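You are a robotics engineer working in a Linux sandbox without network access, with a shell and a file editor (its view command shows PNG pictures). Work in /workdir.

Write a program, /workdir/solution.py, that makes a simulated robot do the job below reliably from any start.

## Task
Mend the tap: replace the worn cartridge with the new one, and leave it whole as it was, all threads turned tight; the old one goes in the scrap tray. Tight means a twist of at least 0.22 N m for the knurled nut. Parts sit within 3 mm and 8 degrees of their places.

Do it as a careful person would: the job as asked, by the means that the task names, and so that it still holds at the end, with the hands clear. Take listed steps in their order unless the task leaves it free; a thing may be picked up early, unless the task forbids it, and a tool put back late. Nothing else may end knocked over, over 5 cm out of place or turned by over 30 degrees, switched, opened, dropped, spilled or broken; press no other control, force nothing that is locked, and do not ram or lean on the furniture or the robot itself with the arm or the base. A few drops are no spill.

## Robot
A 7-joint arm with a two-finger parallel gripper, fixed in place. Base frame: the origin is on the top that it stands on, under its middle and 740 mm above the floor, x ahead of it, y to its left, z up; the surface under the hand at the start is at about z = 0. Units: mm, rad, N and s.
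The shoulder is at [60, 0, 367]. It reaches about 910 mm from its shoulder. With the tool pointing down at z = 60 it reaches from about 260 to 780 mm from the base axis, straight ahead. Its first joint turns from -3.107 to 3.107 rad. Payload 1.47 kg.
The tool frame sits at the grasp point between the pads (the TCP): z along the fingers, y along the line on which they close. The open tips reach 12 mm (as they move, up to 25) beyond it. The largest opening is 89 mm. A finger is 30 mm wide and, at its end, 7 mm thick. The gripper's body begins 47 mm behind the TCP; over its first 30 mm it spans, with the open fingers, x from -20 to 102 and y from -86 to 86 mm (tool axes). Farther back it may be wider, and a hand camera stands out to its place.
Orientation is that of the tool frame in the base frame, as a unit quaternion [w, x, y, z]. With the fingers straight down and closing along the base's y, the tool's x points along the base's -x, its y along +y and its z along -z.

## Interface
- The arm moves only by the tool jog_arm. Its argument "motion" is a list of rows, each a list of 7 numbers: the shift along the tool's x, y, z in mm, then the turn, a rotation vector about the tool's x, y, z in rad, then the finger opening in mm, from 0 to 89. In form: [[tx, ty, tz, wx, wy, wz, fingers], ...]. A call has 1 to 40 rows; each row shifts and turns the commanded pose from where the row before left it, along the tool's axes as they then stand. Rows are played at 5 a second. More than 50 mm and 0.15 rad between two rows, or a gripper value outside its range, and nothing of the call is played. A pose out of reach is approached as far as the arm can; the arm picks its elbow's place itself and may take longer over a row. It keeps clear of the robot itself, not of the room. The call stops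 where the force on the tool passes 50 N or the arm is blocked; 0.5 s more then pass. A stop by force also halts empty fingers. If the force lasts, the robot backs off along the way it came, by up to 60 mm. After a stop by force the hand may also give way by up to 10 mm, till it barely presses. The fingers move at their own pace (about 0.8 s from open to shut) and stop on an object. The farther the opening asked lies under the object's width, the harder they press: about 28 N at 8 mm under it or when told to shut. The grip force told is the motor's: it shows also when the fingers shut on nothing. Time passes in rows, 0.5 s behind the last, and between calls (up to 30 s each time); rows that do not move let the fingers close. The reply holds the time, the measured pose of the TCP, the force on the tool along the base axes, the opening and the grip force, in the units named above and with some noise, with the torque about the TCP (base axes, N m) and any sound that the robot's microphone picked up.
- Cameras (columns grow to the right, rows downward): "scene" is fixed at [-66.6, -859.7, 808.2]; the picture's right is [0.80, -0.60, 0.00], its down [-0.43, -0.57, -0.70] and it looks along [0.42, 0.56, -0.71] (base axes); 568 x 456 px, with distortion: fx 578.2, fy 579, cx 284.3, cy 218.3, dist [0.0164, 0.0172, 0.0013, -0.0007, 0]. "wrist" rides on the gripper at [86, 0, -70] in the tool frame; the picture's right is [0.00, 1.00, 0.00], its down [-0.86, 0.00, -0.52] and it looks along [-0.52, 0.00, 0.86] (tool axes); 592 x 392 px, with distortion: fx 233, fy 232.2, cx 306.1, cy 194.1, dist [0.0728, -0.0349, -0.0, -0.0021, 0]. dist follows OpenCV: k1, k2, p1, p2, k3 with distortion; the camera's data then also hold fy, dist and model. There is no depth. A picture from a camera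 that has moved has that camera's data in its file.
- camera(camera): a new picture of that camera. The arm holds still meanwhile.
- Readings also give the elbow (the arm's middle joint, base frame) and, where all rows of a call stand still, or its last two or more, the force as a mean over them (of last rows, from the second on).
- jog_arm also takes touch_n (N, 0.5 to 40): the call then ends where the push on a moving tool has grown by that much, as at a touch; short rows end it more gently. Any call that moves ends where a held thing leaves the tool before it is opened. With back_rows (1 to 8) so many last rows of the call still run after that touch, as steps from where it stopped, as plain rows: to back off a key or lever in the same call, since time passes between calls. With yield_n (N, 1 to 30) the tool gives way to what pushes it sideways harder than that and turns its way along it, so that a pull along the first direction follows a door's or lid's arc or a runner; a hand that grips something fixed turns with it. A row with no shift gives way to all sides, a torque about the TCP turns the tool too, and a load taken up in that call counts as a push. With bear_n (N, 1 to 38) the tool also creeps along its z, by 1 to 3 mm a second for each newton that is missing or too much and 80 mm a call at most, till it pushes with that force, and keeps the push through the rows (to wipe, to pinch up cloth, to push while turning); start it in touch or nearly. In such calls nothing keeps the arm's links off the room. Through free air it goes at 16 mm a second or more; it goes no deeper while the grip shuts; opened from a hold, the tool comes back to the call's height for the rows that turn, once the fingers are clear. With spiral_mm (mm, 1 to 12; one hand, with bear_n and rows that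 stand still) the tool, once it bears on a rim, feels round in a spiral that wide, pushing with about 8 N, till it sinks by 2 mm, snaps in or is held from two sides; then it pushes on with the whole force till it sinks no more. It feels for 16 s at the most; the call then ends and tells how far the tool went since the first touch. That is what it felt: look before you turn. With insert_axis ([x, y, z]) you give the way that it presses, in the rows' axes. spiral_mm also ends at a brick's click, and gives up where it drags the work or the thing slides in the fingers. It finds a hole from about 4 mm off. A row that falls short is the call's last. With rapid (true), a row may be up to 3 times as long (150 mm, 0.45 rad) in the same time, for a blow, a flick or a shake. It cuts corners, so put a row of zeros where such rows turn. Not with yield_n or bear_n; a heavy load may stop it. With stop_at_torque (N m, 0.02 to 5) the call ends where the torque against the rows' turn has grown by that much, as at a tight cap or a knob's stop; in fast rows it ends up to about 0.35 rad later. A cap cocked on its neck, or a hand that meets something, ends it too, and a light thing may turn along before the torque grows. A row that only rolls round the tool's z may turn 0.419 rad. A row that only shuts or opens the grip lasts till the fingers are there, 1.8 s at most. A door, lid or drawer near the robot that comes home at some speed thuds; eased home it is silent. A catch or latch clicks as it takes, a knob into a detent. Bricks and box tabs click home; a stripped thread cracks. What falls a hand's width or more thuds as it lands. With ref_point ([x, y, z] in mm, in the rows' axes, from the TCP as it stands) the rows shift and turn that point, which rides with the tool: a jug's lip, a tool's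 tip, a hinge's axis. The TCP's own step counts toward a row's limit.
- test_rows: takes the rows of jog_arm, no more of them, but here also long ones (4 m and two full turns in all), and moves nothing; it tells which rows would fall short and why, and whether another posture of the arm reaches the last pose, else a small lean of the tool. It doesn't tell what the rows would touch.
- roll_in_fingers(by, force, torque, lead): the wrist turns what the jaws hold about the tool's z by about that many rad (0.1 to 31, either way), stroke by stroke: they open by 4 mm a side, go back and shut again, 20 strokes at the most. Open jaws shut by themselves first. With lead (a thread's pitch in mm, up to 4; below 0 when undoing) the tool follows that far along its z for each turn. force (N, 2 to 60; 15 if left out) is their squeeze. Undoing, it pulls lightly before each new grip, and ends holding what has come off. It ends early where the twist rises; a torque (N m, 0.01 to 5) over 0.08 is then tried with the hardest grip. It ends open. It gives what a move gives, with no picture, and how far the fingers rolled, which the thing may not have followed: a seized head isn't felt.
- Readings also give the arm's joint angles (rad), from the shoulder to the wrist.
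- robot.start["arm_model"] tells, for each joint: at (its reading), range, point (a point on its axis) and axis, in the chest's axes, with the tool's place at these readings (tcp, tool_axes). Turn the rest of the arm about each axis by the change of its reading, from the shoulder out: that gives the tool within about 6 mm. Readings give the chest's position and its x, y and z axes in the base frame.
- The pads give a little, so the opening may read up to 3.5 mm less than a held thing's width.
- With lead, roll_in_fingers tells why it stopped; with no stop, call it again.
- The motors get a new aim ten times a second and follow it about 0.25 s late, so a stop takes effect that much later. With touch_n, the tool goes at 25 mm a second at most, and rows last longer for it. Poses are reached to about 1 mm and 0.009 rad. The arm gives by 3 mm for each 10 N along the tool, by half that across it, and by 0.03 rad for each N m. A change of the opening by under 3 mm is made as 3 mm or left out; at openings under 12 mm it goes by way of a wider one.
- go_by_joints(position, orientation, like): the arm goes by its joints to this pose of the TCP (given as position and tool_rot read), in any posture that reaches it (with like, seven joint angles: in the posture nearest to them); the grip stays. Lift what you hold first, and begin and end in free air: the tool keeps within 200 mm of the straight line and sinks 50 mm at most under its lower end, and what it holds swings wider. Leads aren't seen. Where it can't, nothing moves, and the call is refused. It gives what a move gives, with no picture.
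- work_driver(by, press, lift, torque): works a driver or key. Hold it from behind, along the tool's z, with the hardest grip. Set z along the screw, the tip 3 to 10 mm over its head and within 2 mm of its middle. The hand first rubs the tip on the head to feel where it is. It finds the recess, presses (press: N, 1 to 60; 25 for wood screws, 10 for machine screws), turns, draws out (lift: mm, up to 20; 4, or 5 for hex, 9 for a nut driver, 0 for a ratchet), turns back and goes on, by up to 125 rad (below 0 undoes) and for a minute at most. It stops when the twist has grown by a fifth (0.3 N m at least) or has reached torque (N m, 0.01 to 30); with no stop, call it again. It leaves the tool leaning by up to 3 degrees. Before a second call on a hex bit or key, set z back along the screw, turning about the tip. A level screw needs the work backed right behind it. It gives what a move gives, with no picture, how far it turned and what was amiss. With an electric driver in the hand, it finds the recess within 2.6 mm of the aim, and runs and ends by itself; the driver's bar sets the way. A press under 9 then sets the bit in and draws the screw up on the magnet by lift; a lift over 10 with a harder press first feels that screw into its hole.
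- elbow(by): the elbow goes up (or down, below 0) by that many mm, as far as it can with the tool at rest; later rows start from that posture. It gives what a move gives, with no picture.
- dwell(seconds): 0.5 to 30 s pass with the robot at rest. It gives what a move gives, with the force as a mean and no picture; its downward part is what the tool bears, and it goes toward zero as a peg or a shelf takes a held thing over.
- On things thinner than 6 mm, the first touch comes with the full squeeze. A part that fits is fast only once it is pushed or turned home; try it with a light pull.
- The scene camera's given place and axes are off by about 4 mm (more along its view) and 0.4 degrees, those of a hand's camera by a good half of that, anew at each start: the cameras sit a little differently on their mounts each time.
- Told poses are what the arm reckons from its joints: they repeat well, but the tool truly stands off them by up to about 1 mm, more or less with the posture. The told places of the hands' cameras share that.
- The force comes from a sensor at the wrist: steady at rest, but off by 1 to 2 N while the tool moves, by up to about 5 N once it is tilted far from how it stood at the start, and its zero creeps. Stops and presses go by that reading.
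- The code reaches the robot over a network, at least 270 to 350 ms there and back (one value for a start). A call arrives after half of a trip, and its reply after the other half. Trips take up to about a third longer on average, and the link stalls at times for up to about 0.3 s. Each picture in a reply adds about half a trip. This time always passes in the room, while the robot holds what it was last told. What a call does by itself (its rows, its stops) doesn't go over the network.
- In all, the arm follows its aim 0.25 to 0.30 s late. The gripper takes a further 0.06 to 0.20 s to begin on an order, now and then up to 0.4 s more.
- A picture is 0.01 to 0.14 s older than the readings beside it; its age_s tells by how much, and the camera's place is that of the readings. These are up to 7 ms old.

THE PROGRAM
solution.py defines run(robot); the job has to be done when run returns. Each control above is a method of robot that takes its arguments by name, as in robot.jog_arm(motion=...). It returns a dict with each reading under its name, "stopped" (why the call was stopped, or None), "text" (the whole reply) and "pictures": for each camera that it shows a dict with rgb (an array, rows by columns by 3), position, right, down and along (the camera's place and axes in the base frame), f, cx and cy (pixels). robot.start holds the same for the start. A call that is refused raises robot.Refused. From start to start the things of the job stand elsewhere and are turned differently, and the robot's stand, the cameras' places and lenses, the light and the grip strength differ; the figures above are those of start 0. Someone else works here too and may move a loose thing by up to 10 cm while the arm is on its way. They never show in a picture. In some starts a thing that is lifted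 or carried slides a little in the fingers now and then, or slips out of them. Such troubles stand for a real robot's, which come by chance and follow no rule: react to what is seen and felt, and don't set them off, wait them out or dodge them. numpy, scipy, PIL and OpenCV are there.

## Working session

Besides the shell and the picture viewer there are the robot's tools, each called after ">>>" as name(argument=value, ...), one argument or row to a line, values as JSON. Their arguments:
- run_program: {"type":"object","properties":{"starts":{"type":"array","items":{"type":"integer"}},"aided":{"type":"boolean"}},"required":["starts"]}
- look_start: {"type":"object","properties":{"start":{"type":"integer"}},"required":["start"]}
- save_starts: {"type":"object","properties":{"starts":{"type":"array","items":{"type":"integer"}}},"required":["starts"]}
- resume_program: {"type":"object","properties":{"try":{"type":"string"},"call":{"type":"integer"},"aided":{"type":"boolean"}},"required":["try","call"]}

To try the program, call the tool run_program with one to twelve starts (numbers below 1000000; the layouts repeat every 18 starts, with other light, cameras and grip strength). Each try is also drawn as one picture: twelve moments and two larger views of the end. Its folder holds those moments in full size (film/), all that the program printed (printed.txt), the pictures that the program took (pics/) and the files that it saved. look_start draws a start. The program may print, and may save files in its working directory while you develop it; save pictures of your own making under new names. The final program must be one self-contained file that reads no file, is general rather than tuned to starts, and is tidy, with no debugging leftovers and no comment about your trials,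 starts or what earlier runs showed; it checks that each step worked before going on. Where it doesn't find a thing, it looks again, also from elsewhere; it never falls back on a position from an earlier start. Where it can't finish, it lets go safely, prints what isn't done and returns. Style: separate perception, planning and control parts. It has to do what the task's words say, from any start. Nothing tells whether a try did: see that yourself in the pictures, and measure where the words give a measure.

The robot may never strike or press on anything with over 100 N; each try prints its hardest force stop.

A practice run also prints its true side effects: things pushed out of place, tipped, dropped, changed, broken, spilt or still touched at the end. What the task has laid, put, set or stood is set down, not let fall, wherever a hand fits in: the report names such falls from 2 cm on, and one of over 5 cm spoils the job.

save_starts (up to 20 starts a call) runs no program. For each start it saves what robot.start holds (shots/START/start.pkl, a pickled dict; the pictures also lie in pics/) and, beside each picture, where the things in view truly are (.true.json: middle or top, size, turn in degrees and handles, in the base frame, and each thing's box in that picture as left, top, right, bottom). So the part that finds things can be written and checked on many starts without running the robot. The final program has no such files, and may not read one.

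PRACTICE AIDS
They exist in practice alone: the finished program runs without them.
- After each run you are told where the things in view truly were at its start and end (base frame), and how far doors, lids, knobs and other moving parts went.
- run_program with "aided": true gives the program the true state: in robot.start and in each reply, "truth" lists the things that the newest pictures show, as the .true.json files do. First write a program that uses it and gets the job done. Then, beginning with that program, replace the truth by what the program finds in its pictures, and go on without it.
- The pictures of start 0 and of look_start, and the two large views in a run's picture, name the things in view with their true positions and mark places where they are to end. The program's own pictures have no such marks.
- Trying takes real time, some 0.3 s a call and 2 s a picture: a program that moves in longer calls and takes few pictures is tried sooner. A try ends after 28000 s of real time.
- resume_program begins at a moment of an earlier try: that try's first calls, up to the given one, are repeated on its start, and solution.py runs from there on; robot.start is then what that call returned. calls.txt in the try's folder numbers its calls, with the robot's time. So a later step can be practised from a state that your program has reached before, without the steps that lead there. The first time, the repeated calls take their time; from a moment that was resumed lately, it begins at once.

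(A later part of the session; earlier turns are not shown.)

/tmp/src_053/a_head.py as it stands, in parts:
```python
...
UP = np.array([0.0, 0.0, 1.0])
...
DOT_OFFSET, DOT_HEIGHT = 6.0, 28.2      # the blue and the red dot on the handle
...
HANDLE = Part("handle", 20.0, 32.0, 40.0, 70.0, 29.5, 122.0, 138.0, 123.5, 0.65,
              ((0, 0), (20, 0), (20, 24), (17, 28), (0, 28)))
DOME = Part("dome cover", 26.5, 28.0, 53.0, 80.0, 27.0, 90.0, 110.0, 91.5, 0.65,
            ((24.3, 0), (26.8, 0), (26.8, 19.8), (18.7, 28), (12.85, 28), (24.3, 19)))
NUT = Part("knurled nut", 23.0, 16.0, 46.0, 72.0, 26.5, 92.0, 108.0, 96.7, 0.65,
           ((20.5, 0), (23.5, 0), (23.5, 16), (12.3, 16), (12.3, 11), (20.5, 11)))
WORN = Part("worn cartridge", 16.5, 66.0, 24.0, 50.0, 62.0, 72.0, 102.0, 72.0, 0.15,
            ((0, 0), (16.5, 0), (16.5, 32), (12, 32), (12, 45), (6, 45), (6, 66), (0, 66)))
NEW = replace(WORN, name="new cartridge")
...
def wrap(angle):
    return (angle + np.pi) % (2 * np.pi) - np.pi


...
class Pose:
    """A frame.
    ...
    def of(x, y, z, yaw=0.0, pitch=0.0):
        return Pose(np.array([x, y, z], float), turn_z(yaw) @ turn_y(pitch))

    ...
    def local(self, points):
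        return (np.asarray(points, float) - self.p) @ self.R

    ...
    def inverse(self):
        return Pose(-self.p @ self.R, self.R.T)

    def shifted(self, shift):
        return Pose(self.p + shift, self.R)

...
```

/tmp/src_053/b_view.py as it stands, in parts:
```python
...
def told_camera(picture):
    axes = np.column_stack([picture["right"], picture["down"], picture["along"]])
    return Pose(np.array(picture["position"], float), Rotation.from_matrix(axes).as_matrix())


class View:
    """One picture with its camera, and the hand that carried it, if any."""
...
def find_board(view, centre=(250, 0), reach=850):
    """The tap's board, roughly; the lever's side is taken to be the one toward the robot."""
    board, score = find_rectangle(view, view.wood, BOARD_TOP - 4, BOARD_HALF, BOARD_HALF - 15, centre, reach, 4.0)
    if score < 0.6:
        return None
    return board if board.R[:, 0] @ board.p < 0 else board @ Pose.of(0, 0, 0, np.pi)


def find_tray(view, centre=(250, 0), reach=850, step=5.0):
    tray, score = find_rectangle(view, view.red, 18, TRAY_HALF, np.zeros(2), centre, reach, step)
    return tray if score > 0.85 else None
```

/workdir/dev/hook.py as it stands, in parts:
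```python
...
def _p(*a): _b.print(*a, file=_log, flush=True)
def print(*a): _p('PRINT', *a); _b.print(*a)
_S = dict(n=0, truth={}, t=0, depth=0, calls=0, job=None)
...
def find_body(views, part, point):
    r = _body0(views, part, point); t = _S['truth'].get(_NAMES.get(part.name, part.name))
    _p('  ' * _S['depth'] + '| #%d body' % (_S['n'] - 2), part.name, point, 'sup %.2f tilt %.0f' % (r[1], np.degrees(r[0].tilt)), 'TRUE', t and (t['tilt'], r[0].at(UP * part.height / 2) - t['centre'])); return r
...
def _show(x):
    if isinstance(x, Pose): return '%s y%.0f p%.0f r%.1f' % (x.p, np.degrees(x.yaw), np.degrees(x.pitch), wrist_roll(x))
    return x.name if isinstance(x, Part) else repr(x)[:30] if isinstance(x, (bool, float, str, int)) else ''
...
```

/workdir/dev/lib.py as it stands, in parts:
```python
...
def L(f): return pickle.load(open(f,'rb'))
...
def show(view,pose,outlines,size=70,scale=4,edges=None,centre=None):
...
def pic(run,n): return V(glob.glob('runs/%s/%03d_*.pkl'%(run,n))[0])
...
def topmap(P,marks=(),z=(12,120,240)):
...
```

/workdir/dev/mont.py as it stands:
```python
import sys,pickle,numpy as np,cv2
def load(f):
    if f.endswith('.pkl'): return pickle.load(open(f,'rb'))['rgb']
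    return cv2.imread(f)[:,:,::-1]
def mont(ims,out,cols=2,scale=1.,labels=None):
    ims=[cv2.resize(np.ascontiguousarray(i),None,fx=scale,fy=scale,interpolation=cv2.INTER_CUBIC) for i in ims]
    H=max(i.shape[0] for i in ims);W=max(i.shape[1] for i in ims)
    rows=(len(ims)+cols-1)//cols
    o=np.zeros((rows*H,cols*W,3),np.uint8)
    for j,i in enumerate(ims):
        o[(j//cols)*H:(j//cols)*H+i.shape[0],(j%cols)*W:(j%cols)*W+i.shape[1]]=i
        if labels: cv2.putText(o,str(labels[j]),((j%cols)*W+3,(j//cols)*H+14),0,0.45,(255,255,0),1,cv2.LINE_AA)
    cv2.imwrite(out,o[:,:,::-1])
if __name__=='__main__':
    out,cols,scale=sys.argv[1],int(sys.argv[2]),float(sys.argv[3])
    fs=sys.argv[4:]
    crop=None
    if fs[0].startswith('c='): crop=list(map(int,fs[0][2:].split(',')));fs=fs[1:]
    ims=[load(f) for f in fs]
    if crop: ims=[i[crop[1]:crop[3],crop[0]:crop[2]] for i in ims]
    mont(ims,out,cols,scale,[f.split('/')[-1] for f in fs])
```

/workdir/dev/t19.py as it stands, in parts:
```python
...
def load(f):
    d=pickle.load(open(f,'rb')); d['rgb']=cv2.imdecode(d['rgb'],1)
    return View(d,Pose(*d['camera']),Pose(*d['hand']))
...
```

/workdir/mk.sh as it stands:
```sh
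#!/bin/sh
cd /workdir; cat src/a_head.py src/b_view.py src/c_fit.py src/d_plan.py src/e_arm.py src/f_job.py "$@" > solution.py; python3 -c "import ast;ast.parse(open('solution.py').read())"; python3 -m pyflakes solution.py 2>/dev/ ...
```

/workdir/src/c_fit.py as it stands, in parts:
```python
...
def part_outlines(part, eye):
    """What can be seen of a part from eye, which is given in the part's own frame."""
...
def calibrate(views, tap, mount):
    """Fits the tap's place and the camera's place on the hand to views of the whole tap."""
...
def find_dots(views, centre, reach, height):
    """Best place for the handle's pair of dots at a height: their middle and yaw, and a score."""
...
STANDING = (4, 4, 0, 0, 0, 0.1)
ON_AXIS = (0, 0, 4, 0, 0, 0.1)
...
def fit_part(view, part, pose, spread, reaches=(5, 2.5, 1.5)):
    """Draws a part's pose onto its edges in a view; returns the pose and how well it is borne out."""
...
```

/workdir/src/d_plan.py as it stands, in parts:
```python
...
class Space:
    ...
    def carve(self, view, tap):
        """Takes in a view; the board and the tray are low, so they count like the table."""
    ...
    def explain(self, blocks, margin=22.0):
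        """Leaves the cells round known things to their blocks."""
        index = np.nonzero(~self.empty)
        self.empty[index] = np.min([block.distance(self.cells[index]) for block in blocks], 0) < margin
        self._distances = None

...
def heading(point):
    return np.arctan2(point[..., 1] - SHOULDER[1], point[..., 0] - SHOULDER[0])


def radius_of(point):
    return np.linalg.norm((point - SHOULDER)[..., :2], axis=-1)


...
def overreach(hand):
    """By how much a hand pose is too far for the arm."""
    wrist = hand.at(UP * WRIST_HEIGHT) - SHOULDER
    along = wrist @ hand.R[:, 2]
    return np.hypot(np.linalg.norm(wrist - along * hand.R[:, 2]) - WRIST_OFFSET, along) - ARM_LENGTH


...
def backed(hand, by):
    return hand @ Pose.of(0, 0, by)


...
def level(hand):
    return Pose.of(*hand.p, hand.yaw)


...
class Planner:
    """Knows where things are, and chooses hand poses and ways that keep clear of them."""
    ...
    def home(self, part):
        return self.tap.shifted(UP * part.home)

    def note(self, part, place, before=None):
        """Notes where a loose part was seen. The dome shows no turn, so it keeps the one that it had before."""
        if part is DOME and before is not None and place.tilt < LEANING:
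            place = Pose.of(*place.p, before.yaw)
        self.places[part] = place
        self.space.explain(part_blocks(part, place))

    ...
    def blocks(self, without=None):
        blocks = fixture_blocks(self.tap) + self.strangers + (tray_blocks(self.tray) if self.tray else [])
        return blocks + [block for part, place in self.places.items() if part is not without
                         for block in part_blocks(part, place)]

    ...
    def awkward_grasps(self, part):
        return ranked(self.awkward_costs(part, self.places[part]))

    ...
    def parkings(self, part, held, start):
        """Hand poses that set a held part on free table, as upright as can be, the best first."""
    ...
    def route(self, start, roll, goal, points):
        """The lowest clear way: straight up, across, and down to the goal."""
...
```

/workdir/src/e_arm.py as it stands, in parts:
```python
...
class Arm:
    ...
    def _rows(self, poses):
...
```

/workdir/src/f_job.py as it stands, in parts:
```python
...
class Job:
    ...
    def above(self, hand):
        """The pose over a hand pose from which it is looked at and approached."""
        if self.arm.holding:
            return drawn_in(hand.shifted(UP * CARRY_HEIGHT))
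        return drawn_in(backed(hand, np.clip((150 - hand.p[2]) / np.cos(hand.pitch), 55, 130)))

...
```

```bash
cd /workdir; ls runs/056_start290/pics/*.png | xargs -n1 basename | tr '\n' ' '; cat runs/056_start290/pics/005_wrist.json; grep -h "fit knurled nut" -A1 runs/05[457]*/log.txt runs/04[389]*/log.txt | grep -B1 "np.float" | grep fit | awk '{print $7, $0}' | sed 's/  */ /g' | cut -c1-120 | sort -k1 | head -90; cat dev/lib.py
```

```text
000_scene.png 000_wrist.png 001_scene.png 005_wrist.png 007_wrist.png 010_wrist.png 012_wrist.png 015_wrist.png 026_wrist.png 035_wrist.png 041_wrist.png 055_wrist.png 065_wrist.png 070_wrist.png 091_wrist.png 094_wrist.png 102_wrist.png 107_wrist.png 116_wrist.png 123_wrist.png 127_wrist.png 133_wrist.png 135_wrist.png 137_wrist.png 140_wrist.png 142_wrist.png 147_wrist.png 149_wrist.png 151_wrist.png 154_wrist.png 158_wrist.png 162_wrist.png 164_wrist.png 174_wrist.png 176_wrist.png 178_wrist.png 181_wrist.png 186_wrist.png 188_wrist.png 190_wrist.png 202_wrist.png 214_wrist.png 217_wrist.png 224_wrist.png 228_wrist.png 237_wrist.png 239_wrist.png 241_wrist.png 244_wrist.png 249_wrist.png 251_wrist.png 254_wrist.png 264_wrist.png 279_wrist.png 282_wrist.png 288_wrist.png 292_wrist.png 303_wrist.png 305_wrist.png 307_wrist.png 311_wrist.png 315_wrist.png 317_wrist.png 322_wrist.png 336_wrist.png 352_wrist.png 355_wrist.png 361_wrist.png 365_wrist.png 374_wrist.png 377_wrist.png 379_wrist.png 382_wrist.png 386_wrist.png 389_wrist.png 391_wrist.png 400_wrist.png 416_wrist.png 419_wrist.png 425_wrist.png 429_wrist.png 438_wrist.png 440_wrist.png 442_wrist.png 445_wrist.png 449_wrist.png 451_wrist.png 454_wrist.png 458_wrist.png 471_wrist.png 485_wrist.png 488_wrist.png 494_wrist.png 498_wrist.png {"position": [376.5, 339.5, 416.1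], "right": [0.7223, 0.6915, -0.0045], "down": [0.5949, -0.6182, 0.5137], "along": [0.3525, -0.3738, -0.858], "f": 233.0, "cx": 306.1, "cy": 194.1, "fy": 232.2, "dist": [0.0728, -0.0349, -0.0, -0.0021, 0], "model": "radial", "age_s": 0.035}0.20 | #39 fit knurled nut sup 0.20 moved [-0. 0. -0.2] tilt 0.0 err [ 0.1 -0. -0.2] 151deg tilt 0
0.21 | #39 fit knurled nut sup 0.21 moved [ 0. -0. -0.] tilt 0.0 err [-0.8 0.4 0. ] 138deg tilt 0
0.21 | #65 fit knurled nut sup 0.21 moved [-0. -0. -1.3] tilt 0.0 err [-0.7 2. -1.3] 47deg tilt 0
0.25 | #39 fit knurled nut sup 0.25 moved [-0. 0. -0.7] tilt 0.0 err [ 0.2 1. -0.7] 168deg tilt 0
0.26 | #39 fit knurled nut sup 0.26 moved [-0. 0. -0.3] tilt 0.0 err [-0.7 -1.2 -0.4] -93deg tilt 0
0.27 | #39 fit knurled nut sup 0.27 moved [ 0. -0. -0.7] tilt 0.0 err [-1.1 -0.1 -0.7] 152deg tilt 0
0.27 | #39 fit knurled nut sup 0.27 moved [ 0. -0. -0.] tilt 0.0 err [-0.2 -0.2 -0. ] 148deg tilt 0
0.27 | #39 fit knurled nut sup 0.27 moved [-0. 0. -0.2] tilt 0.0 err [-0.4 -0.1 -0.2] -50deg tilt 0
0.27 | #46 fit knurled nut sup 0.27 moved [ 0. -0. -1.] tilt 0.0 err [-0.4 -0.7 -1. ] -149deg tilt 0
0.28 | #42 fit knurled nut sup 0.28 moved [0. 0. 0.1] tilt 0.0 err [-0. -0.3 0.1] -115deg tilt 0
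0.28 | #46 fit knurled nut sup 0.28 moved [ 0. 0. -0.7] tilt 0.0 err [-0.4 0.4 -0.7] 35deg tilt 0
0.29 | #51 fit knurled nut sup 0.29 moved [ 0. -0. 0.] tilt 0.0 err [-0. 0.3 0. ] -6deg tilt 0
0.29 | #68 fit knurled nut sup 0.29 moved [-0. 0. 0.2] tilt 0.0 err [-0.1 0.5 0.2] -133deg tilt 0
0.31 | #39 fit knurled nut sup 0.31 moved [ 0. 0. -0.4] tilt 0.0 err [ 1.3 0.2 -0.4] 13deg tilt 0
0.31 | #40 fit knurled nut sup 0.31 moved [ 0. -0. 0.2] tilt 0.0 err [-1. 0.5 0.2] -84deg tilt 0
0.31 | #41 fit knurled nut sup 0.31 moved [ 0. 0. -0.3] tilt 0.0 err [-0.2 -0.2 -0.3] 150deg tilt 0
0.31 | #53 fit knurled nut sup 0.31 moved [-0. 0. -0.3] tilt 0.0 err [-0.7 0.1 -0.4] -101deg tilt 0
0.32 | #40 fit knurled nut sup 0.32 moved [ 0. -0. 0.9] tilt 0.0 err [-0.1 -0.2 0.9] 146deg tilt 0
0.32 | #47 fit knurled nut sup 0.32 moved [0. 0. 0.5] tilt 0.0 err [-0. 0.3 0.5] 90deg tilt 0
0.32 | #54 fit knurled nut sup 0.32 moved [ 0. -0. -0.2] tilt 0.0 err [-0.4 0.4 -0.2] 143deg tilt 0
0.32 | #92 fit knurled nut sup 0.32 moved [-0. -0. 0.1] tilt 0.0 err [0.4 0.1 0.1] -58deg tilt 0
0.33 | #39 fit knurled nut sup 0.33 moved [0. 0. 0.2] tilt 0.0 err [0.4 0.2 0.2] -17deg tilt 0
0.34 | #39 fit knurled nut sup 0.34 moved [ 0. -0. 0.2] tilt 0.0 err [-0.3 0.7 0.2] -110deg tilt 0
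0.34 | #39 fit knurled nut sup 0.34 moved [ 0. -0. 0.] tilt 0.0 err [-0.4 0.2 0. ] -53deg tilt 0
0.34 | #39 fit knurled nut sup 0.34 moved [-0. -0. -0.1] tilt 0.0 err [ 1.2 1. -0.1] 50deg tilt 0
0.34 | #39 fit knurled nut sup 0.34 moved [-0. 0. -0.4] tilt 0.0 err [ 0.1 0.2 -0.4] -99deg tilt 0
0.34 | #48 fit knurled nut sup 0.34 moved [ 0. -0. 0.] tilt 0.0 err [0.2 0. 0. ] 123deg tilt 0
0.35 | #42 fit knurled nut sup 0.35 moved [-0. 0. 0.6] tilt 0.0 err [-0.9 0.2 0.6] 144deg tilt 0
0.35 | #46 fit knurled nut sup 0.35 moved [-0. 0. 0.2] tilt 0.0 err [-0. -0.5 0.2] -97deg tilt 0
0.36 | #39 fit knurled nut sup 0.36 moved [-0. -0. 0.2] tilt 0.0 err [-0.4 -0. 0.2] -93deg tilt 0
0.36 | #40 fit knurled nut sup 0.36 moved [ 0. -0. 0.2] tilt 0.0 err [0.6 0.4 0.2] 51deg tilt 0
0.36 | #49 fit knurled nut sup 0.36 moved [-0. -0. 0.1] tilt 0.0 err [-0.1 -0.2 0.1] 84deg tilt 0
0.38 | #39 fit knurled nut sup 0.38 moved [-0. -0. 0.5] tilt 0.0 err [0.2 0.4 0.5] 18deg tilt 0
0.38 | #39 fit knurled nut sup 0.38 moved [-0. 0. -0.1] tilt 0.0 err [ 0. -0.1 -0.1] -7deg tilt 0
0.38 | #39 fit knurled nut sup 0.38 moved [-0. 0. -0.4] tilt 0.0 err [-0.3 -0.1 -0.4] -98deg tilt 0
0.38 | #46 fit knurled nut sup 0.38 moved [ 0. 0. -0.4] tilt 0.0 err [-0.7 -0. -0.4] -125deg tilt 0
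0.38 | #47 fit knurled nut sup 0.38 moved [ 0. -0. -0.2] tilt 0.0 err [-0. -0.4 -0.2] 171deg tilt 0
0.38 | #50 fit knurled nut sup 0.38 moved [-0. 0. 0.] tilt 0.0 err [-0.8 0.2 0.1] 147deg tilt 0
0.39 | #41 fit knurled nut sup 0.39 moved [ 0. -0. 0.4] tilt 0.0 err [-1.5 -0.9 0.4] -108deg tilt 0
0.39 | #69 fit knurled nut sup 0.39 moved [-0. -0. 0.2] tilt 0.0 err [ 0.1 -1.3 0.2] -93deg tilt 0
0.40 | #43 fit knurled nut sup 0.40 moved [-0. 0. -0.1] tilt 0.0 err [-0.4 0. -0.1] 102deg tilt 0
0.40 | #48 fit knurled nut sup 0.40 moved [-0. 0. -0.2] tilt 0.0 err [ 0.3 -0.5 -0.2] -100deg tilt 0
0.41 | #39 fit knurled nut sup 0.41 moved [ 0. -0. 0.] tilt 0.0 err [ 0.3 -0.2 0. ] -110deg tilt 0
0.41 | #39 fit knurled nut sup 0.41 moved [-0. -0. 0.3] tilt 0.0 err [0.6 1.1 0.3] -124deg tilt 0
0.41 | #39 fit knurled nut sup 0.41 moved [-0. 0. 0.2] tilt 0.0 err [-0.3 -0.5 0.2] -47deg tilt 0
0.41 | #40 fit knurled nut sup 0.41 moved [-0. 0. 0.3] tilt 0.0 err [ 0.3 -0.4 0.3] 92deg tilt 0
0.41 | #41 fit knurled nut sup 0.41 moved [-0. -0. 0.1] tilt 0.0 err [0.3 0.8 0.1] -108deg tilt 0
0.42 | #42 fit knurled nut sup 0.42 moved [-0. 0. 0.] tilt 0.0 err [-1.5 0.6 0. ] -24deg tilt 0
0.42 | #49 fit knurled nut sup 0.42 moved [ 0. -0. -0.1] tilt 0.0 err [-0.9 -0.2 -0.1] -66deg tilt 0
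0.42 | #53 fit knurled nut sup 0.42 moved [ 0. -0. -0.3] tilt 0.0 err [ 0.3 0.1 -0.3] -136deg tilt 0
0.43 | #42 fit knurled nut sup 0.43 moved [-0. -0. -0.1] tilt 0.0 err [ 0.1 -0.3 -0.1] 127deg tilt 0
0.44 | #42 fit knurled nut sup 0.44 moved [ 0. -0. 0.3] tilt 0.0 err [-0.2 -0.1 0.3] -116deg tilt 0
0.44 | #46 fit knurled nut sup 0.44 moved [-0. 0. -0.1] tilt 0.0 err [-0.3 -0.3 -0.1] -99deg tilt 0
0.44 | #53 fit knurled nut sup 0.44 moved [-0. -0. -0.] tilt 0.0 err [-0.3 0.1 -0. ] -109deg tilt 0
0.45 | #39 fit knurled nut sup 0.45 moved [-0. -0. 0.3] tilt 0.0 err [0.2 0. 0.3] -11deg tilt 0
0.45 | #40 fit knurled nut sup 0.45 moved [-0. -0. 0.1] tilt 0.0 err [-0.4 0.7 0. ] -51deg tilt 0
0.45 | #43 fit knurled nut sup 0.45 moved [-0. -0. -0.3] tilt 0.0 err [-0.7 0.5 -0.3] -86deg tilt 0
0.45 | #75 fit knurled nut sup 0.45 moved [ 0. -0. 0.4] tilt 0.0 err [ 0.1 -0.3 0.4] -141deg tilt 0
0.46 | #39 fit knurled nut sup 0.46 moved [ 0. -0. -0.6] tilt 0.0 err [-0.2 -0.8 -0.6] -92deg tilt 0
0.47 | #48 fit knurled nut sup 0.47 moved [ 0. -0. 0.2] tilt 0.0 err [-0.4 0.3 0.2] -118deg tilt 0
0.49 | #52 fit knurled nut sup 0.49 moved [-0. -0. 0.4] tilt 0.0 err [ 0.1 -0.8 0.4] 121deg tilt 0
0.50 | #39 fit knurled nut sup 0.50 moved [-0. 0. 0.4] tilt 0.0 err [-0. -0.5 0.4] -102deg tilt 0
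0.51 | #40 fit knurled nut sup 0.51 moved [-0. -0. 0.] tilt 0.0 err [-0.3 -0.2 0. ] -98deg tilt 0
import pickle,json,time,sys,glob,re
sys.path.insert(0,'dev')
from mont import mont
exec(''.join(open(f).read() for f in sorted(glob.glob('src/[a-d]_*.py'))))
np.set_printoptions(precision=2,suppress=True,linewidth=200)
def L(f): return pickle.load(open(f,'rb'))
NOM=Pose(np.array([85.6,0.2,70.6]),Rotation.from_rotvec(np.radians([109.7,-109.7,-30.57])).as_matrix())
def V(f,mount=None):
    d=L(f)
    if d['rgb'].ndim<3: d['rgb']=cv2.imdecode(d['rgb'],1)
    hand=Pose(*d['hand']) if 'hand' in d else Pose(d['tcp'],d['R']*[1,-1,-1])
    cam=hand@mount if mount is not None else Pose(*d['camera']) if 'camera' in d else told_camera(d) if d['f']>400 else hand@NOM
    v=View(d,cam,hand); v.truth={t['name']:t for t in d.get('truth') or []}; v.d=d; v.f=f
    return v
def show(view,pose,outlines,size=70,scale=4,edges=None,centre=None):
    c=view.project(pose.at(np.mean(np.concatenate([o.points for o in outlines]),0)) if centre is None else centre).round().astype(int)
    M=np.array([[scale,0,-(c[0]-size)*scale],[0,scale,-(c[1]-size)*scale]],float)
    im=cv2.warpAffine(view.rgb.astype(np.uint8),M,(2*size*scale,2*size*scale),flags=cv2.INTER_CUBIC)
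    for o in outlines:
        for p in view.project(pose.at(o.points)): cv2.circle(im,tuple(np.round((M@[*p,1])*16).astype(int)),16,(255,0,255),-1,cv2.LINE_AA,4)
    if edges is not None:
        for p,w in zip(edges.pixels,edges.weights):
            if w>0: cv2.circle(im,tuple(np.round((M@[*p,1])*16).astype(int)),14,(0,255,255),-1,cv2.LINE_AA,4)
    return im
PARTS={'tap handle':HANDLE,'dome cover':DOME,'knurled nut':NUT,'worn cartridge':WORN,'new cartridge':NEW}
def true(v,part):
    t=v.truth.get([k for k in PARTS if PARTS[k] is part][0])
    if not t: return None
    c=np.array(t['centre'],float); y=np.radians(t['yaw']-90); f=np.array([np.cos(y),np.sin(y),0])
    c-=f*(27.5 if part is HANDLE else 1.5 if part in CARTRIDGES else 0); c[2]-=part.height/2
    return Pose.of(*c,y)
def pic(run,n): return V(glob.glob('runs/%s/%03d_*.pkl'%(run,n))[0])
def planner(run,upto,tray=None):
    P=Planner(); d=pic(run,upto).d; P.tap=Pose(*d['tap'])
    P.places={p:Pose(*d['places'][p.name]) for p in PARTS.values() if p.name in d['places']}
    P.tray=tray or find_tray(pic(run,1))
    for n in range(1,upto):
        v=pic(run,n)
        if n==1 or v.hand.p[2]>130: P.space.carve(v,P.tap)
        if n==6: P.space.explain(P.blocks()+[b for p in (HANDLE,DOME) for b in part_blocks(p,P.home(p))]+part_blocks(NEW,true(pic(run,1),NEW) or true(pic(run,2),NEW)))
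    P.space.explain(P.blocks())
    return P
def topmap(P,marks=(),z=(12,120,240)):
    g=level_grid((300,0),620,4.0,0); im=np.full(g.shape,255,np.uint8)
    for k,h in enumerate(z): im[P.space.distance(g+UP*h)<0]=200-70*k
    im[np.min([b.distance(g+UP*12) for b in P.blocks()],0)<0]=(200,120,40)
    im=np.ascontiguousarray(cv2.resize(im,None,fx=2,fy=2,interpolation=0))
    px=lambda p:(int((p[1]+620)/2),int((p[0]-300+620)/2))
    cv2.circle(im,px(SHOULDER),6,(0,0,0),2)
    for i,h in enumerate(marks): cv2.line(im,px(h.p),px(h.at(UP*247)),(255,0,0) if i==0 else (0,0,255),1); cv2.circle(im,px(h.p),3,(255,0,0) if i==0 else (0,0,255),-1)
    return im[::-1,::-1].copy()
```

```bash
cd /workdir; cat > dev/rep.py <<'EOF'
exec(open('dev/lib.py').read())
from PIL import Image
class Rep:
    def __init__(s,run):
        s.run=run; s.files=sorted(glob.glob('runs/%s/pics/*.png'%run))
        d=s.raw(s.files[1]); 
        # start pose: fingers down
        s.mount0=None
    def raw(s,f):
        d=json.load(open(f[:-4]+'.json')); d['rgb']=np.asarray(Image.open(f).convert('RGB')); return d
    def view(s,n,told_mount,mount):
        f=glob.glob('runs/%s/pics/%03d_*.png'%(s.run,n))[0]; d=s.raw(f); c=told_camera(d)
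        if 'scene' in f: return View(d,c)
        hand=c@told_mount.inverse(); return View(d,hand@mount,hand)
def survey(run,told):
    r=Rep(run); ns=[int(f.split('/')[-1][:3]) for f in r.files[2:8]]
    scene=r.view(ns[0],told,told); board=find_board(scene); views=[r.view(n,told,told) for n in ns[1:]]
    dots,score=find_dots(views[-2:],board.p,45,HANDLE.home+DOT_HEIGHT)
    flipped=abs(wrap(dots.yaw-board.yaw))>np.pi/2
    tap,mount,support=calibrate(views,Pose.of(*dots.p[:2],0,board.yaw+np.pi*flipped),told)
    return r,tap,mount,scene,views
def told_of(run):
    d=L(glob.glob('runs/%s/002_*.pkl'%run)[0]); return Pose(*d['hand']).inverse()@told_camera(d)
EOF
cat > /tmp/t.py <<'EOF'
exec(open('dev/rep.py').read())
told=told_of('057_start290'); print(told.p)
r,tap,mount,scene,views=survey('056_start290',told); print(tap.p,mount.p)
for n in (26,55): v=r.view(n,told,mount); print(n,v.hand.p,np.degrees(v.hand.yaw))
v=r.view(55,told,mount); s,sup=fit_part(v,DOME,tap.shifted(UP*90),STANDING); print('dome',s.p,sup)
ims=[]
for n in (202,264,336,400,471):
    v=r.view(n,told,mount); p,sup=fit_part(v,NUT,tap.shifted(UP*92),ON_AXIS,reaches=(8,5,2.5,1.5)); p2,sup2=fit_part(v,NUT,tap.shifted(UP*92),(3,3,4,0,0,0),reaches=(8,5,2.5,1.5))
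    print(n,v.hand.p,np.degrees(v.hand.yaw),p.p,sup,p2.p,sup2)
    ims.append(show(v,p,part_outlines(NUT,p.local(v.camera.p)),size=60,scale=3))
Image.fromarray(np.hstack(ims[:4])).save('/tmp/m.png')
EOF
python3 /tmp/t.py; grep -n "knurled nut sup\|dome cover sup" runs/057_start290/log.txt | head -20
```

```text
[85.86  1.18 70.57]
[442.52 265.02   0.  ] [86.95 -1.43 68.94]
26 [443.52 265.37 151.83] 134.99051176255844
55 [444.18 263.44 116.94] 44.51540432449883
dome [443.8  264.72  89.99] 0.6842105263157895
202 [441.84 264.54 119.91] -67.68107934778774 [442.52 265.02  91.91] 0.3854166666666667 [443.34 263.72  92.83] 0.375
264 [441.77 265.11 122.41] -54.44533885823439 [442.53 265.02  92.25] 0.375 [442.99 264.39  92.91] 0.5208333333333334
336 [441.96 264.19 120.53] -60.154798583826846 [442.52 265.02  91.92] 0.3541666666666667 [443.54 263.6   93.19] 0.4479166666666667
400 [441.66 265.38 121.2 ] -76.1644901943893 [442.53 265.02  92.36] 0.3854166666666667 [442.97 264.07  92.93] 0.3854166666666667
471 [441.22 265.13 120.8 ] -53.955415578092655 [442.52 265.02  91.97] 0.3958333333333333 [442.9  264.27  92.61] 0.4166666666666667
53:        | #10 fit dome cover sup 0.64 moved [-0.1  0.1  0. ] tilt 0.0 err [ 1.3 -0.6 -0. ] -0deg tilt 0
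54:        | #10 fit dome cover sup 0.67 moved [0.7 0.8 0.6] tilt 0.7 err [ 2.4 -0.7  0.6] -0deg tilt 0
56:    | #10 fit dome cover sup 0.64 moved [-0.1  0.1  0. ] tilt 0.0 err [ 1.3 -0.6 -0. ] -0deg tilt 0
76:          | #12 slide dome cover sup 0.82 moved [ 0.1  0.1 -0. ] tilt 0.9 err [ 3.  -0.1  0.7] -0deg tilt 0
82:    | #13 fit knurled nut sup 0.14 moved [ 0.  -0.  -1.4] tilt 0.0 err [-1.1  1.  -2.9] 80deg tilt 1
84:      | #14 fit knurled nut sup 0.53 moved [ 0.4  0.2 -0. ] tilt 0.0 err [-1.5  2.3 -2.9] 80deg tilt 1
85:      | #14 fit knurled nut sup 0.54 moved [ 0.2 -0.1  0.5] tilt 0.6 err [-1.1  2.4 -2.4] 80deg tilt 1
107:          | #16 slide knurled nut sup 0.76 moved [ 0.1 -0.   0.2] tilt 0.8 err [-3.4  0.2 -2.7] 80deg tilt 2
187:          | #32 fit knurled nut sup 0.78 moved [-1.8  1.7  0. ] tilt 0.0 err [ 1.9 -0.9 -0. ] 80deg tilt 0
188:          | #33 fit knurled nut sup 0.86 moved [-0.8  0.1 -0. ] tilt 0.0 err [ 1.6 -0.1 -0. ] 80deg tilt 0
189:          | #34 fit knurled nut sup 0.74 moved [-0.4 -0.3  0. ] tilt 0.0 err [1.1 0.1 0. ] 80deg tilt 0
191:            | #35 fit knurled nut sup 0.74 moved [-0.1 -0.   0. ] tilt 0.0 err [ 1.6 -0.5  0. ] 80deg tilt 0
192:            | #35 fit knurled nut sup 0.78 moved [0.3 0.7 0.7] tilt 0.2 err [ 2.3 -0.3  0.7] 80deg tilt 0
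199:          | #36 slide knurled nut sup 0.51 moved [-0.2 -0.  -0.1] tilt 0.5 err [-2.3 -0.7 -0.3] 79deg tilt 1
201:          | #37 slide knurled nut sup 0.44 moved [-0.2  0.  -0.2] tilt 0.5 err [-2.  -0.1 -0.6] 79deg tilt 1
204:          | #38 slide knurled nut sup 0.32 moved [-0.2  0.1 -0.4] tilt 0.5 err [-1.7 -0.6  0.4] 80deg tilt 0
208:      | #39 fit knurled nut sup 0.34 moved [-0.  -0.  -0.1] tilt 0.0 err [ 1.2  1.  -0.1] 50deg tilt 0
217:          | #40 fit dome cover sup 0.68 moved [0.7 0.  0. ] tilt 0.0 err [-0.5 -2.3 -0. ] -0deg tilt 0
218:          | #41 fit dome cover sup 0.83 moved [-0.1  0.2  0. ] tilt 0.0 err [-0.3 -2.4  0. ] -0deg tilt 0
219:          | #42 fit dome cover sup 0.84 moved [ 0.3 -0.1 -0. ] tilt 0.0 err [-0.6 -2.5  0. ] -0deg tilt 0
```

View /tmp/m.png

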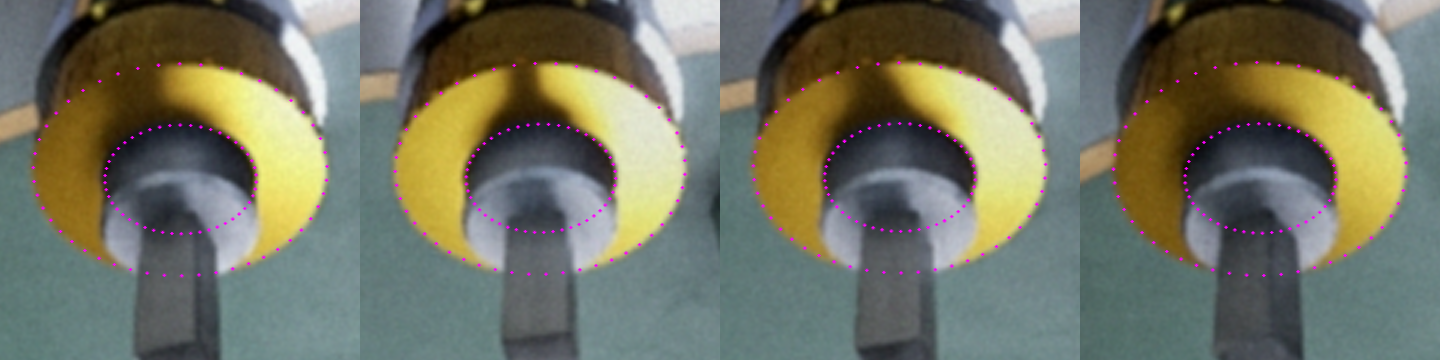

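```bash
cd /workdir; sed -n 8,62p runs/057_start290/log.txt | cut -c1-170; cat > /tmp/t.py <<'EOF'
exec(open('dev/lib.py').read())
for n in (6,7,8,9,10,11,12,13,14):
    v=pic('057_start290',n); d=v.d; print(n,v.f.split('/')[-1],v.hand.p,np.degrees(v.hand.yaw).round(1),'tilt',np.degrees(v.hand.tilt).round(2),d['tap'] and d['tap'][0],(v.hand.inverse()@v.camera).p,d['gap'])
EOF
python3 /tmp/t.py
```

```text
    travel t=18 [450. 264. 195.] y134 p-0 r-1.7
    spot t=25 new cartridge   420
      | #6 find new cartridge (420, 0.0) sup 0.00 None 
      | #6 find new cartridge (420, 4.0) sup 0.00 None 
      | #6 find new cartridge (420, 21.4) sup 0.00 None 
      | #6 find new cartridge (420, 0.0) sup 0.68 [369.  421.8   0. ] err [-0.8 -1.4  0. ] 164deg tilt 0
      | #6 find new cartridge (420, 0.0) sup 0.79 [369.8 423.    0. ] err [-0.5 -2.8  0. ] 164deg tilt 0
      | #6 find new cartridge (420, 0.0) sup 0.19 [393.3 209.1   0. ] err [-170.8  128.7    0.1] 164deg tilt 0
      | #6 find new cartridge (420, 4.0) sup 0.16 [394.7 210.9   4. ] err [-170.4  126.5    4.1] 164deg tilt 0
      | #6 find new cartridge (420, 21.4) sup 0.19 [379.2 413.8  21.4] err [-13.6  -3.1  21.4] 164deg tilt 0
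      | #6 find new cartridge (420, 0.0) sup 0.19 [420.1 -51.3  -0. ] err [-376.9  290.2    0.1] 164deg tilt 0
      | #6 find new cartridge (420, 4.0) sup 0.00 None 
      | #6 find new cartridge (420, 21.4) sup 0.00 None 
      -> True
  pull_off t=25 handle
    take_from_tap t=25 handle 
      reach_round t=25 handle 
        travel t=30 [443.6 265.3 206.5] y135 p-0 r-1.7
      note_grip t=36 handle [443.6 265.3 122. ] y135 p-0 r-1.7
        | #7 fit handle sup 0.68 moved [ 0.1 -0.3 -0. ] tilt 0.0 err [-1.3 -0.4  0. ] 0deg tilt 0
        | #7 fit handle sup 0.69 moved [-0.8  0.6  0.8] tilt 0.5 err [ 0.  -0.5  0.8] 0deg tilt 0
        held [ -0.6  -0.  -30.1] y0 p0 r3.1 gap 39.6
    | heard: pop
    lift_clear t=44
    park t=46
      choose t=46 
        -> [299.7 320.3  30.1] y134 p-0 r-1.4
      travel t=46 [299.7 320.3  72.1] y134 p-0 r-1.4
        | way 28,0,156 56,0,156 70,0,141 84,0,126 88,4,98 92,8,70 96,12,42 108,24,42 119,37,42 129,50,42 139,63,42 139,63,42
      spot t=55 new cartridge   120
        | #8 find new cartridge (120, 0.0) sup 0.16 [358.6 417.7   0. ] err [ 3.5  8.9 -0. ] 164deg tilt 0
        | #8 find new cartridge (120, 4.0) sup 0.11 [355. 420.   4.] err [7.7 9.9 4. ] 164deg tilt 0
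        | #8 find new cartridge (120, 21.4) sup 0.09 [340.  415.8  21.4] err [15.4 23.6 21.3] 164deg tilt 0
        -> False
      set_down t=55 [299.7 320.3  30.1] y134 p-0 r-1.4
        | stop: stopped in row 17: TOUCH [299.6 320.9  29.3] [-0.1 -0.5  0.3] 39.6
        | stop: stopped in row 2: TOUCH [299.6 320.4  29.3] [ 0.  -0.2  0.3] 39.6
        check_hold t=64
          | #9 slide handle sup 0.81 moved [-1.9 -0.1 -1. ] tilt 1.0 err [-0.7 -2.1 -1. ] 0deg tilt 0
        -> True
  pull_off t=68 dome cover
    take_from_tap t=68 dome cover 
      reach_round t=68 dome cover 
        travel t=69 [443.6 265.2 172. ] y45 p-0 r-0.2
      note_grip t=84 dome cover [443.6 265.3  90. ] y135 p-0 r-1.7
        | #10 fit dome cover sup 0.64 moved [-0.1  0.1  0. ] tilt 0.0 err [ 1.3 -0.6 -0. ] -0deg tilt 0
        | #10 fit dome cover sup 0.67 moved [0.7 0.8 0.6] tilt 0.7 err [ 2.4 -0.7  0.6] -0deg tilt 0
        held [ -0.2  -0.  -26.4] y90 p0 r1.6 gap 52.8
    | #10 fit dome cover sup 0.64 moved [-0.1  0.1  0. ] tilt 0.0 err [ 1.3 -0.6 -0. ] -0deg tilt 0
    | heard: pop
    lift_clear t=92
    park t=95
      choose t=95 
        -> [260.  480.   26.4] y45 p-0 r0.4
      travel t=95 [260.  480.   68.4] y45 p-0 r0.4
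6 006_survey.pkl [449.7 263.5 194.4] 133.9 tilt 0.26 None [86.34  0.56 70.63] 88.8
7 007_note_grip.pkl [443.3 265.5 152.1] 134.5 tilt 0.36 [443.56 265.25   0.  ] [86.55 -2.46 68.79] 39.6
8 008_park.pkl [300.  320.5  71.7] 134.5 tilt 0.36 [443.55 265.24   0.  ] [86.55 -2.46 68.79] 39.6
9 009_check_hold.pkl [299.6 320.4  29.3] 134.5 tilt 0.36 [443.55 265.24   0.  ] [86.55 -2.46 68.79] 39.6
10 010_note_grip.pkl [443.5 265.4 116.4] 44.5 tilt 0.26 [443.55 265.24   0.  ] [86.55 -2.46 68.79] 52.8
11 011_park.pkl [260.  480.1  68.6] 44.5 tilt 0.11 [443.46 265.36   0.  ] [86.51 -2.59 68.79] 52.8
12 012_check_hold.pkl [260.3 480.3  26.5] 44.7 tilt 0.46 [443.46 265.36   0.  ] [86.51 -2.59 68.79] 52.8
13 013_unscrew.pkl [443.9 263.9 127. ] -124.8 tilt 0.81 [443.46 265.36   0.  ] [86.51 -2.59 68.79] 45.9
14 014_note_grip.pkl [444. 264. 127.] -124.8 tilt 0.81 [443.46 265.36   0.  ] [86.51 -2.59 68.79] 45.9
```

```bash
cd /workdir; sed -n '125,400p' runs/056_start287/calls.txt | awk '{printf "%s %s %s | ", $1,$2,$4}' | sed 's/jog_arm/j/g'; ls runs/056_start287/film; cat > /tmp/t.py <<'EOF'
exec(open('dev/rep.py').read())
told=told_of('057_start287')
r,tap,mount,scene,views=survey('056_start287',told); print(tap.p,mount.p)
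ims=[]
for f in r.files[28:]:
    n=int(f.split('/')[-1][:3]); v=r.view(n,told,mount); print(n,v.hand.p,np.degrees([v.hand.yaw,v.hand.pitch]).round())
    im=cv2.resize(v.rgb.astype(np.uint8),None,fx=.5,fy=.5,interpolation=cv2.INTER_AREA); cv2.putText(im,str(n),(5,20),0,.7,(255,255,0),2); ims.append(im)
while len(ims)%5: ims.append(ims[0]*0)
Image.fromarray(np.vstack([np.hstack(ims[i:i+5]) for i in range(0,len(ims),5)])).save('/tmp/m.png')
EOF
python3 /tmp/t.py
```

```text
125 403.1 j | 126 403.5 camera | 127 404.9 j | 128 406.9 j | 129 408.3 j | 130 408.6 camera | 131 411.1 j | 132 413.6 test_rows | 133 415.8 j | 134 417.5 j | 135 418.9 j | 136 420.2 j | 137 421.9 j | 138 425.6 j | 139 425.9 camera | 140 431.4 j | 141 431.7 camera | 142 434.6 j | 143 435.0 camera | 144 440.8 j | 145 441.2 camera | 146 447.1 j | 147 447.4 camera | 148 451.2 test_rows | 149 452.9 j | 150 456.6 j | 151 460.9 j | 152 464.0 j | 153 465.9 j | 154 467.2 j | 155 468.7 j | 156 470.9 j | 157 472.6 j | 158 480.6 test_rows | 159 487.5 j | 160 487.8 camera | 161 490.1 j | 162 494.1 j | 163 495.4 j | 164 496.9 j | 165 498.7 j | 166 500.4 j | 167 501.8 j | 168 508.0 j | 169 508.3 camera | 170 514.8 j | 171 515.1 camera | 172 521.1 j | 173 521.4 camera | 174 529.0 j | 175 529.3 camera | 176 534.7 elbow | 177 535.1 test_rows | 178 536.8 j | 179 539.6 j | 180 544.3 j | 181 547.4 j | 182 549.0 j | 183 550.2 j | 184 551.7 j | 185 553.9 j | 186 556.0 j | 187 561.2 test_rows | 188 563.9 test_rows | 189 566.8 test_rows | 190 569.5 test_rows | 191 572.4 test_rows | 192 575.3 test_rows | 193 578.1 test_rows | 194 580.9 test_rows | 195 583.6 test_rows | 196 586.4 test_rows | 197 589.3 test_rows | 198 592.1 test_rows | 199 597.4 j | 200 602.8 test_rows | 201 605.8 test_rows | 202 608.7 test_rows | 203 611.6 test_rows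 | 204 614.6 test_rows | 205 617.6 test_rows | 206 620.6 test_rows | 207 623.5 test_rows | 208 626.4 test_rows | 209 629.4 test_rows | 210 632.4 test_rows | 211 635.3 test_rows | 212 636.5 j | 213 642.0 test_rows | 214 644.8 test_rows | 215 647.7 test_rows | 216 650.6 test_rows | 217 653.5 test_rows | 218 656.5 test_rows | 219 659.4 test_rows | 220 662.2 test_rows | 221 665.1 test_rows | 222 668.2 test_rows | 223 671.0 test_rows | 224 673.8 test_rows | 225 675.0 j | 226 680.3 test_rows | 227 683.1 test_rows | 228 686.0 test_rows | 229 688.9 test_rows | 230 691.8 test_rows | 231 694.6 test_rows | 232 697.4 test_rows | 233 700.2 test_rows | 234 702.9 test_rows | 235 705.9 test_rows | 236 709.0 test_rows | 237 711.8 test_rows | 238 713.1 j | 239 718.5 test_rows | 240 721.4 test_rows | 241 724.4 test_rows | 242 727.3 test_rows | 243 730.2 test_rows | 244 733.0 test_rows | 245 735.8 test_rows | 246 738.6 test_rows | 247 741.4 test_rows | 248 744.3 test_rows | 249 747.3 test_rows | 250 750.2 test_rows | 251 751.4 j | 252 756.7 test_rows | 253 759.4 test_rows | 254 762.2 test_rows | 255 765.1 test_rows | 256 768.2 test_rows | 257 771.1 test_rows | 258 773.9 test_rows | 259 776.6 test_rows | 260 779.5 test_rows | 261 782.5 test_rows | 262 785.6 test_rows | 263 788.5 test_rows | 264 796.3 j | 265 797.8 j | 266 800.8 j | 267 802.3 j | 268 803.5 j | 00_0s.png
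01_23s.png
02_52s.png
03_76s.png
04_100s.png
05_132s.png
06_278s.png
07_354s.png
08_441s.png
09_549s.png
10_680s.png
11_804s.png
[406.72  87.39   0.  ] [85.09  2.21 73.4 ]
154 [ 268.51 -129.55  114.75] [80. -0.]
156 [ 269.8  -130.07   61.32] [80. -0.]
160 [ 268.86 -129.78   62.83] [80. -0.]
170 [333.05 -44.25 199.23] [-9. -0.]
172 [331.37 -44.32 199.98] [-135.   -0.]
174 [298.71  16.58 134.56] [-124.    0.]
177 [299.92  29.86 109.83] [ 8. -0.]
179 [295.12  45.89 110.01] [139.  -0.]
193 [ 522.64 -107.09   76.88] [104. -17.]
203 [ 524.48 -117.88  199.79] [-14.  -0.]
205 [ 506.51 -110.56  109.85] [-144.   -0.]
208 [ 535.64 -105.8   109.78] [-13.  -0.]
210 [512.45 -87.38 128.62] [119.  -0.]
```

View /tmp/m.png

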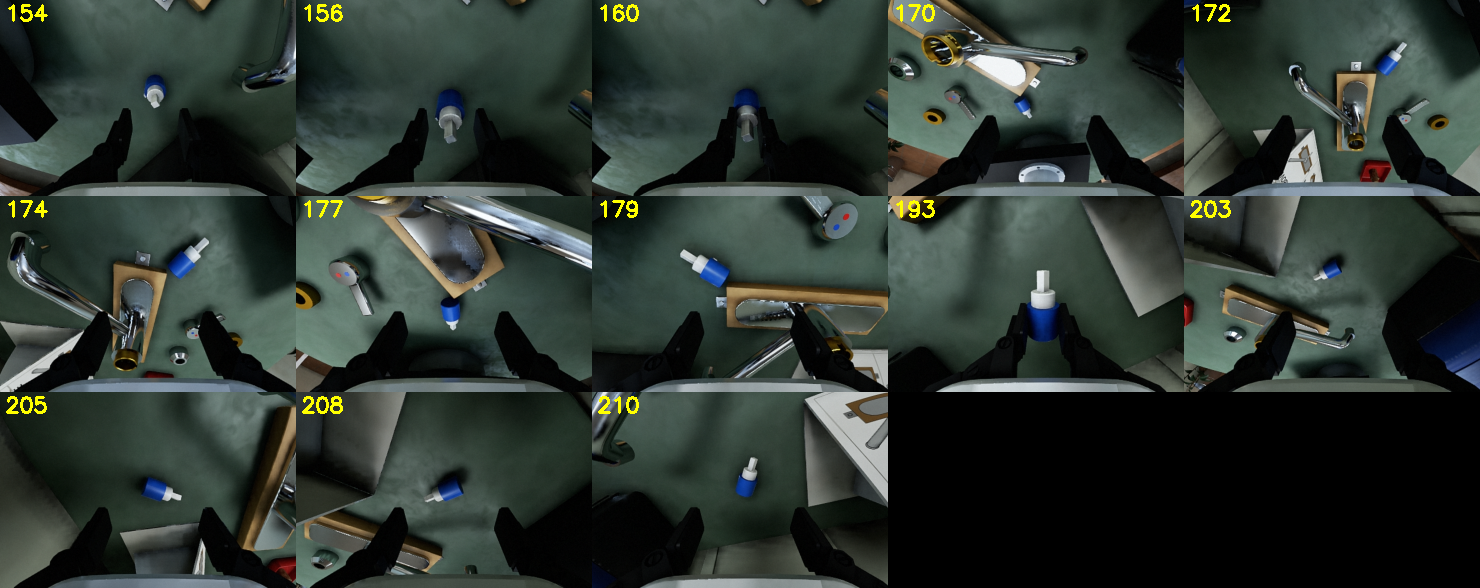

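```bash
cd /workdir; cat >> dev/rep.py <<'EOF'
def rebuild(run,ref,upto,places):
    told=told_of(ref); r,tap,mount,scene,views=survey(run,told)
    P=Planner(); P.tap=tap; P.tray=find_tray(scene); P.places={p:P.home(p) for p in (HANDLE,DOME,NUT,WORN)}
    for v in [scene]+views: P.space.carve(v,tap)
    P.space.explain(P.blocks())
    for f in r.files[8:]:
        n=int(f.split('/')[-1][:3])
        if n<=upto:
            v=r.view(n,told,mount)
            if v.hand and v.hand.p[2]>130: P.space.carve(v,tap)
    P.places=places; P.space.explain(P.blocks())
    return P,(lambda n:r.view(n,told,mount)),mount
def dump(P,mount,**more):
    pp=lambda q:(q.p,q.R)
    pickle.dump(dict(empty=P.space.empty,tap=pp(P.tap),tray=pp(P.tray),mount=pp(mount),places={k.name:pp(q) for k,q in P.places.items()},**{k:pp(q) for k,q in more.items()}),open('/workdir/dev/state.pkl','wb'))
EOF
cat > /tmp/t.py <<'EOF'
exec(open('dev/rep.py').read())
P,view,mount=rebuild('056_start287','057_start287',210,{NUT:Pose.of(240,279,0),DOME:Pose.of(380,259,0),HANDLE:Pose.of(300,179,0,np.radians(-165)),WORN:Pose.of(540,371,4)})
place,sc=find_body([view(n) for n in (205,208,210)],NEW,np.array([522,-100,0.])); print(place.p,place.tilt,sc)
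P.note(NEW,place); hs=P.awkward_grasps(NEW); h=hs[0]; print(h.p,np.degrees([h.yaw,h.pitch]))
del P.places[NEW]; held=h.inverse()@place; dump(P,mount,held=held)
start=level(backed(h,53)); ps=P.parkings(NEW,held,start)
for q in ps[:14]: print(q.p,np.degrees([q.yaw,q.pitch]),overreach(q),radius_of(q.p),np.degrees(heading(q.p)))
print(len(ps))
Image.fromarray(topmap(P,ps[:12])).save('/tmp/m.png')
EOF
python3 /tmp/t.py; cat > dev/x5.py <<'EOF'

def _load(robot):
    d=_pk.load(open('/workdir/dev/state.pkl','rb'))
    robot.start = {**robot.start, "pictures": robot.camera(camera="wrist")["pictures"]}
    job=Job(robot); _S['job']=job; P=job.plan
    P.space.empty=d['empty']; P.tap=Pose(*d['tap']); P.tray=Pose(*d['tray']); job.arm.mount=Pose(*d['mount'])
    P.places={p:Pose(*d['places'][p.name]) for p in (HANDLE,DOME,NUT,WORN,NEW) if p.name in d['places']}
    if 'held' in d: job.held=Pose(*d['held'])
    return job
EOF
cat > /tmp/x.py <<'EOF'
def run(robot):
    job=_load(robot); arm=job.arm; arm.holding=NEW; arm.opening=25.5
    print(arm.pose.p, arm.pose.yaw, arm.joints, arm.elbow)
    for hand in job.plan.parkings(NEW,job.held,arm.pose)[:4]:
        poses=job.route(job.above(hand))+[hand]
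        sparse = poses[::-1][::int(np.ceil(len(poses) / 30))][::-1]
        r=robot.test_rows(motion=arm._rows(sparse)); print(_show(hand),len(sparse),r['text'][:500]); _p([_show(q) for q in sparse])
EOF
./mk.sh dev/hook.py dev/x5.py /tmp/x.py
```

```text
[ 524.77 -118.58   16.65] 1.5910240126851465 0.5372621834002559
[518.52 -93.4   31.93] [103.95  29.79]
[430.31 467.76  26.3 ] [ 51.63 -60.16] -185.68361353121605 596.5954965398664 51.63251461513847
[430.55 487.57  26.3 ] [ 52.77 -60.16] -173.37421803674306 612.399120663611 52.76516601842533
[410.88 487.33  26.3 ] [ 54.25 -60.16] -182.6602178206159 600.5032539692822 54.24611274556325
[432.52 486.3   26.3 ] [ 61.36 -60.16] -184.02238000513972 612.5788884106288 52.54692989422568
[432.25 466.45  26.3 ] [ 60.23 -60.16] -197.66239462418264 596.7753819621954 51.40849924225049
[412.87 486.11  26.3 ] [ 62.84 -60.16] -194.29269638073015 600.6831097178296 54.023554705990186
[428.8  489.12  26.3 ] [ 44.17 -60.16] -184.02238000513972 612.5788884106288 52.98340214262499
[428.59 469.34  26.3 ] [ 43.04 -60.16] -197.66239462418264 596.7753819621954 51.856529988026445
[410.63 467.51  26.3 ] [ 53.13 -60.16] -196.69753654567188 584.3863819393076 53.13010235415599
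[430.06 447.96  26.3 ] [ 50.44 -60.16] -199.82855701194984 581.0437375463596 50.440332031005504
[409.09 488.83  26.3 ] [ 45.65 -60.16] -194.29269638073015 600.6831097178296 54.46867078513632
[448.53 489.4   26.3 ] [ 42.75 -60.16] -173.3816890750404 624.8784859638841 51.554132268389004
[413.13 505.98  26.3 ] [ 63.9  -60.16] -180.181531789043 617.0216497240363 55.08818172483897
[450.25 487.81  26.3 ] [ 51.34 -60.16] -163.64886498219062 624.6988056825926 51.34019174590991
227
```

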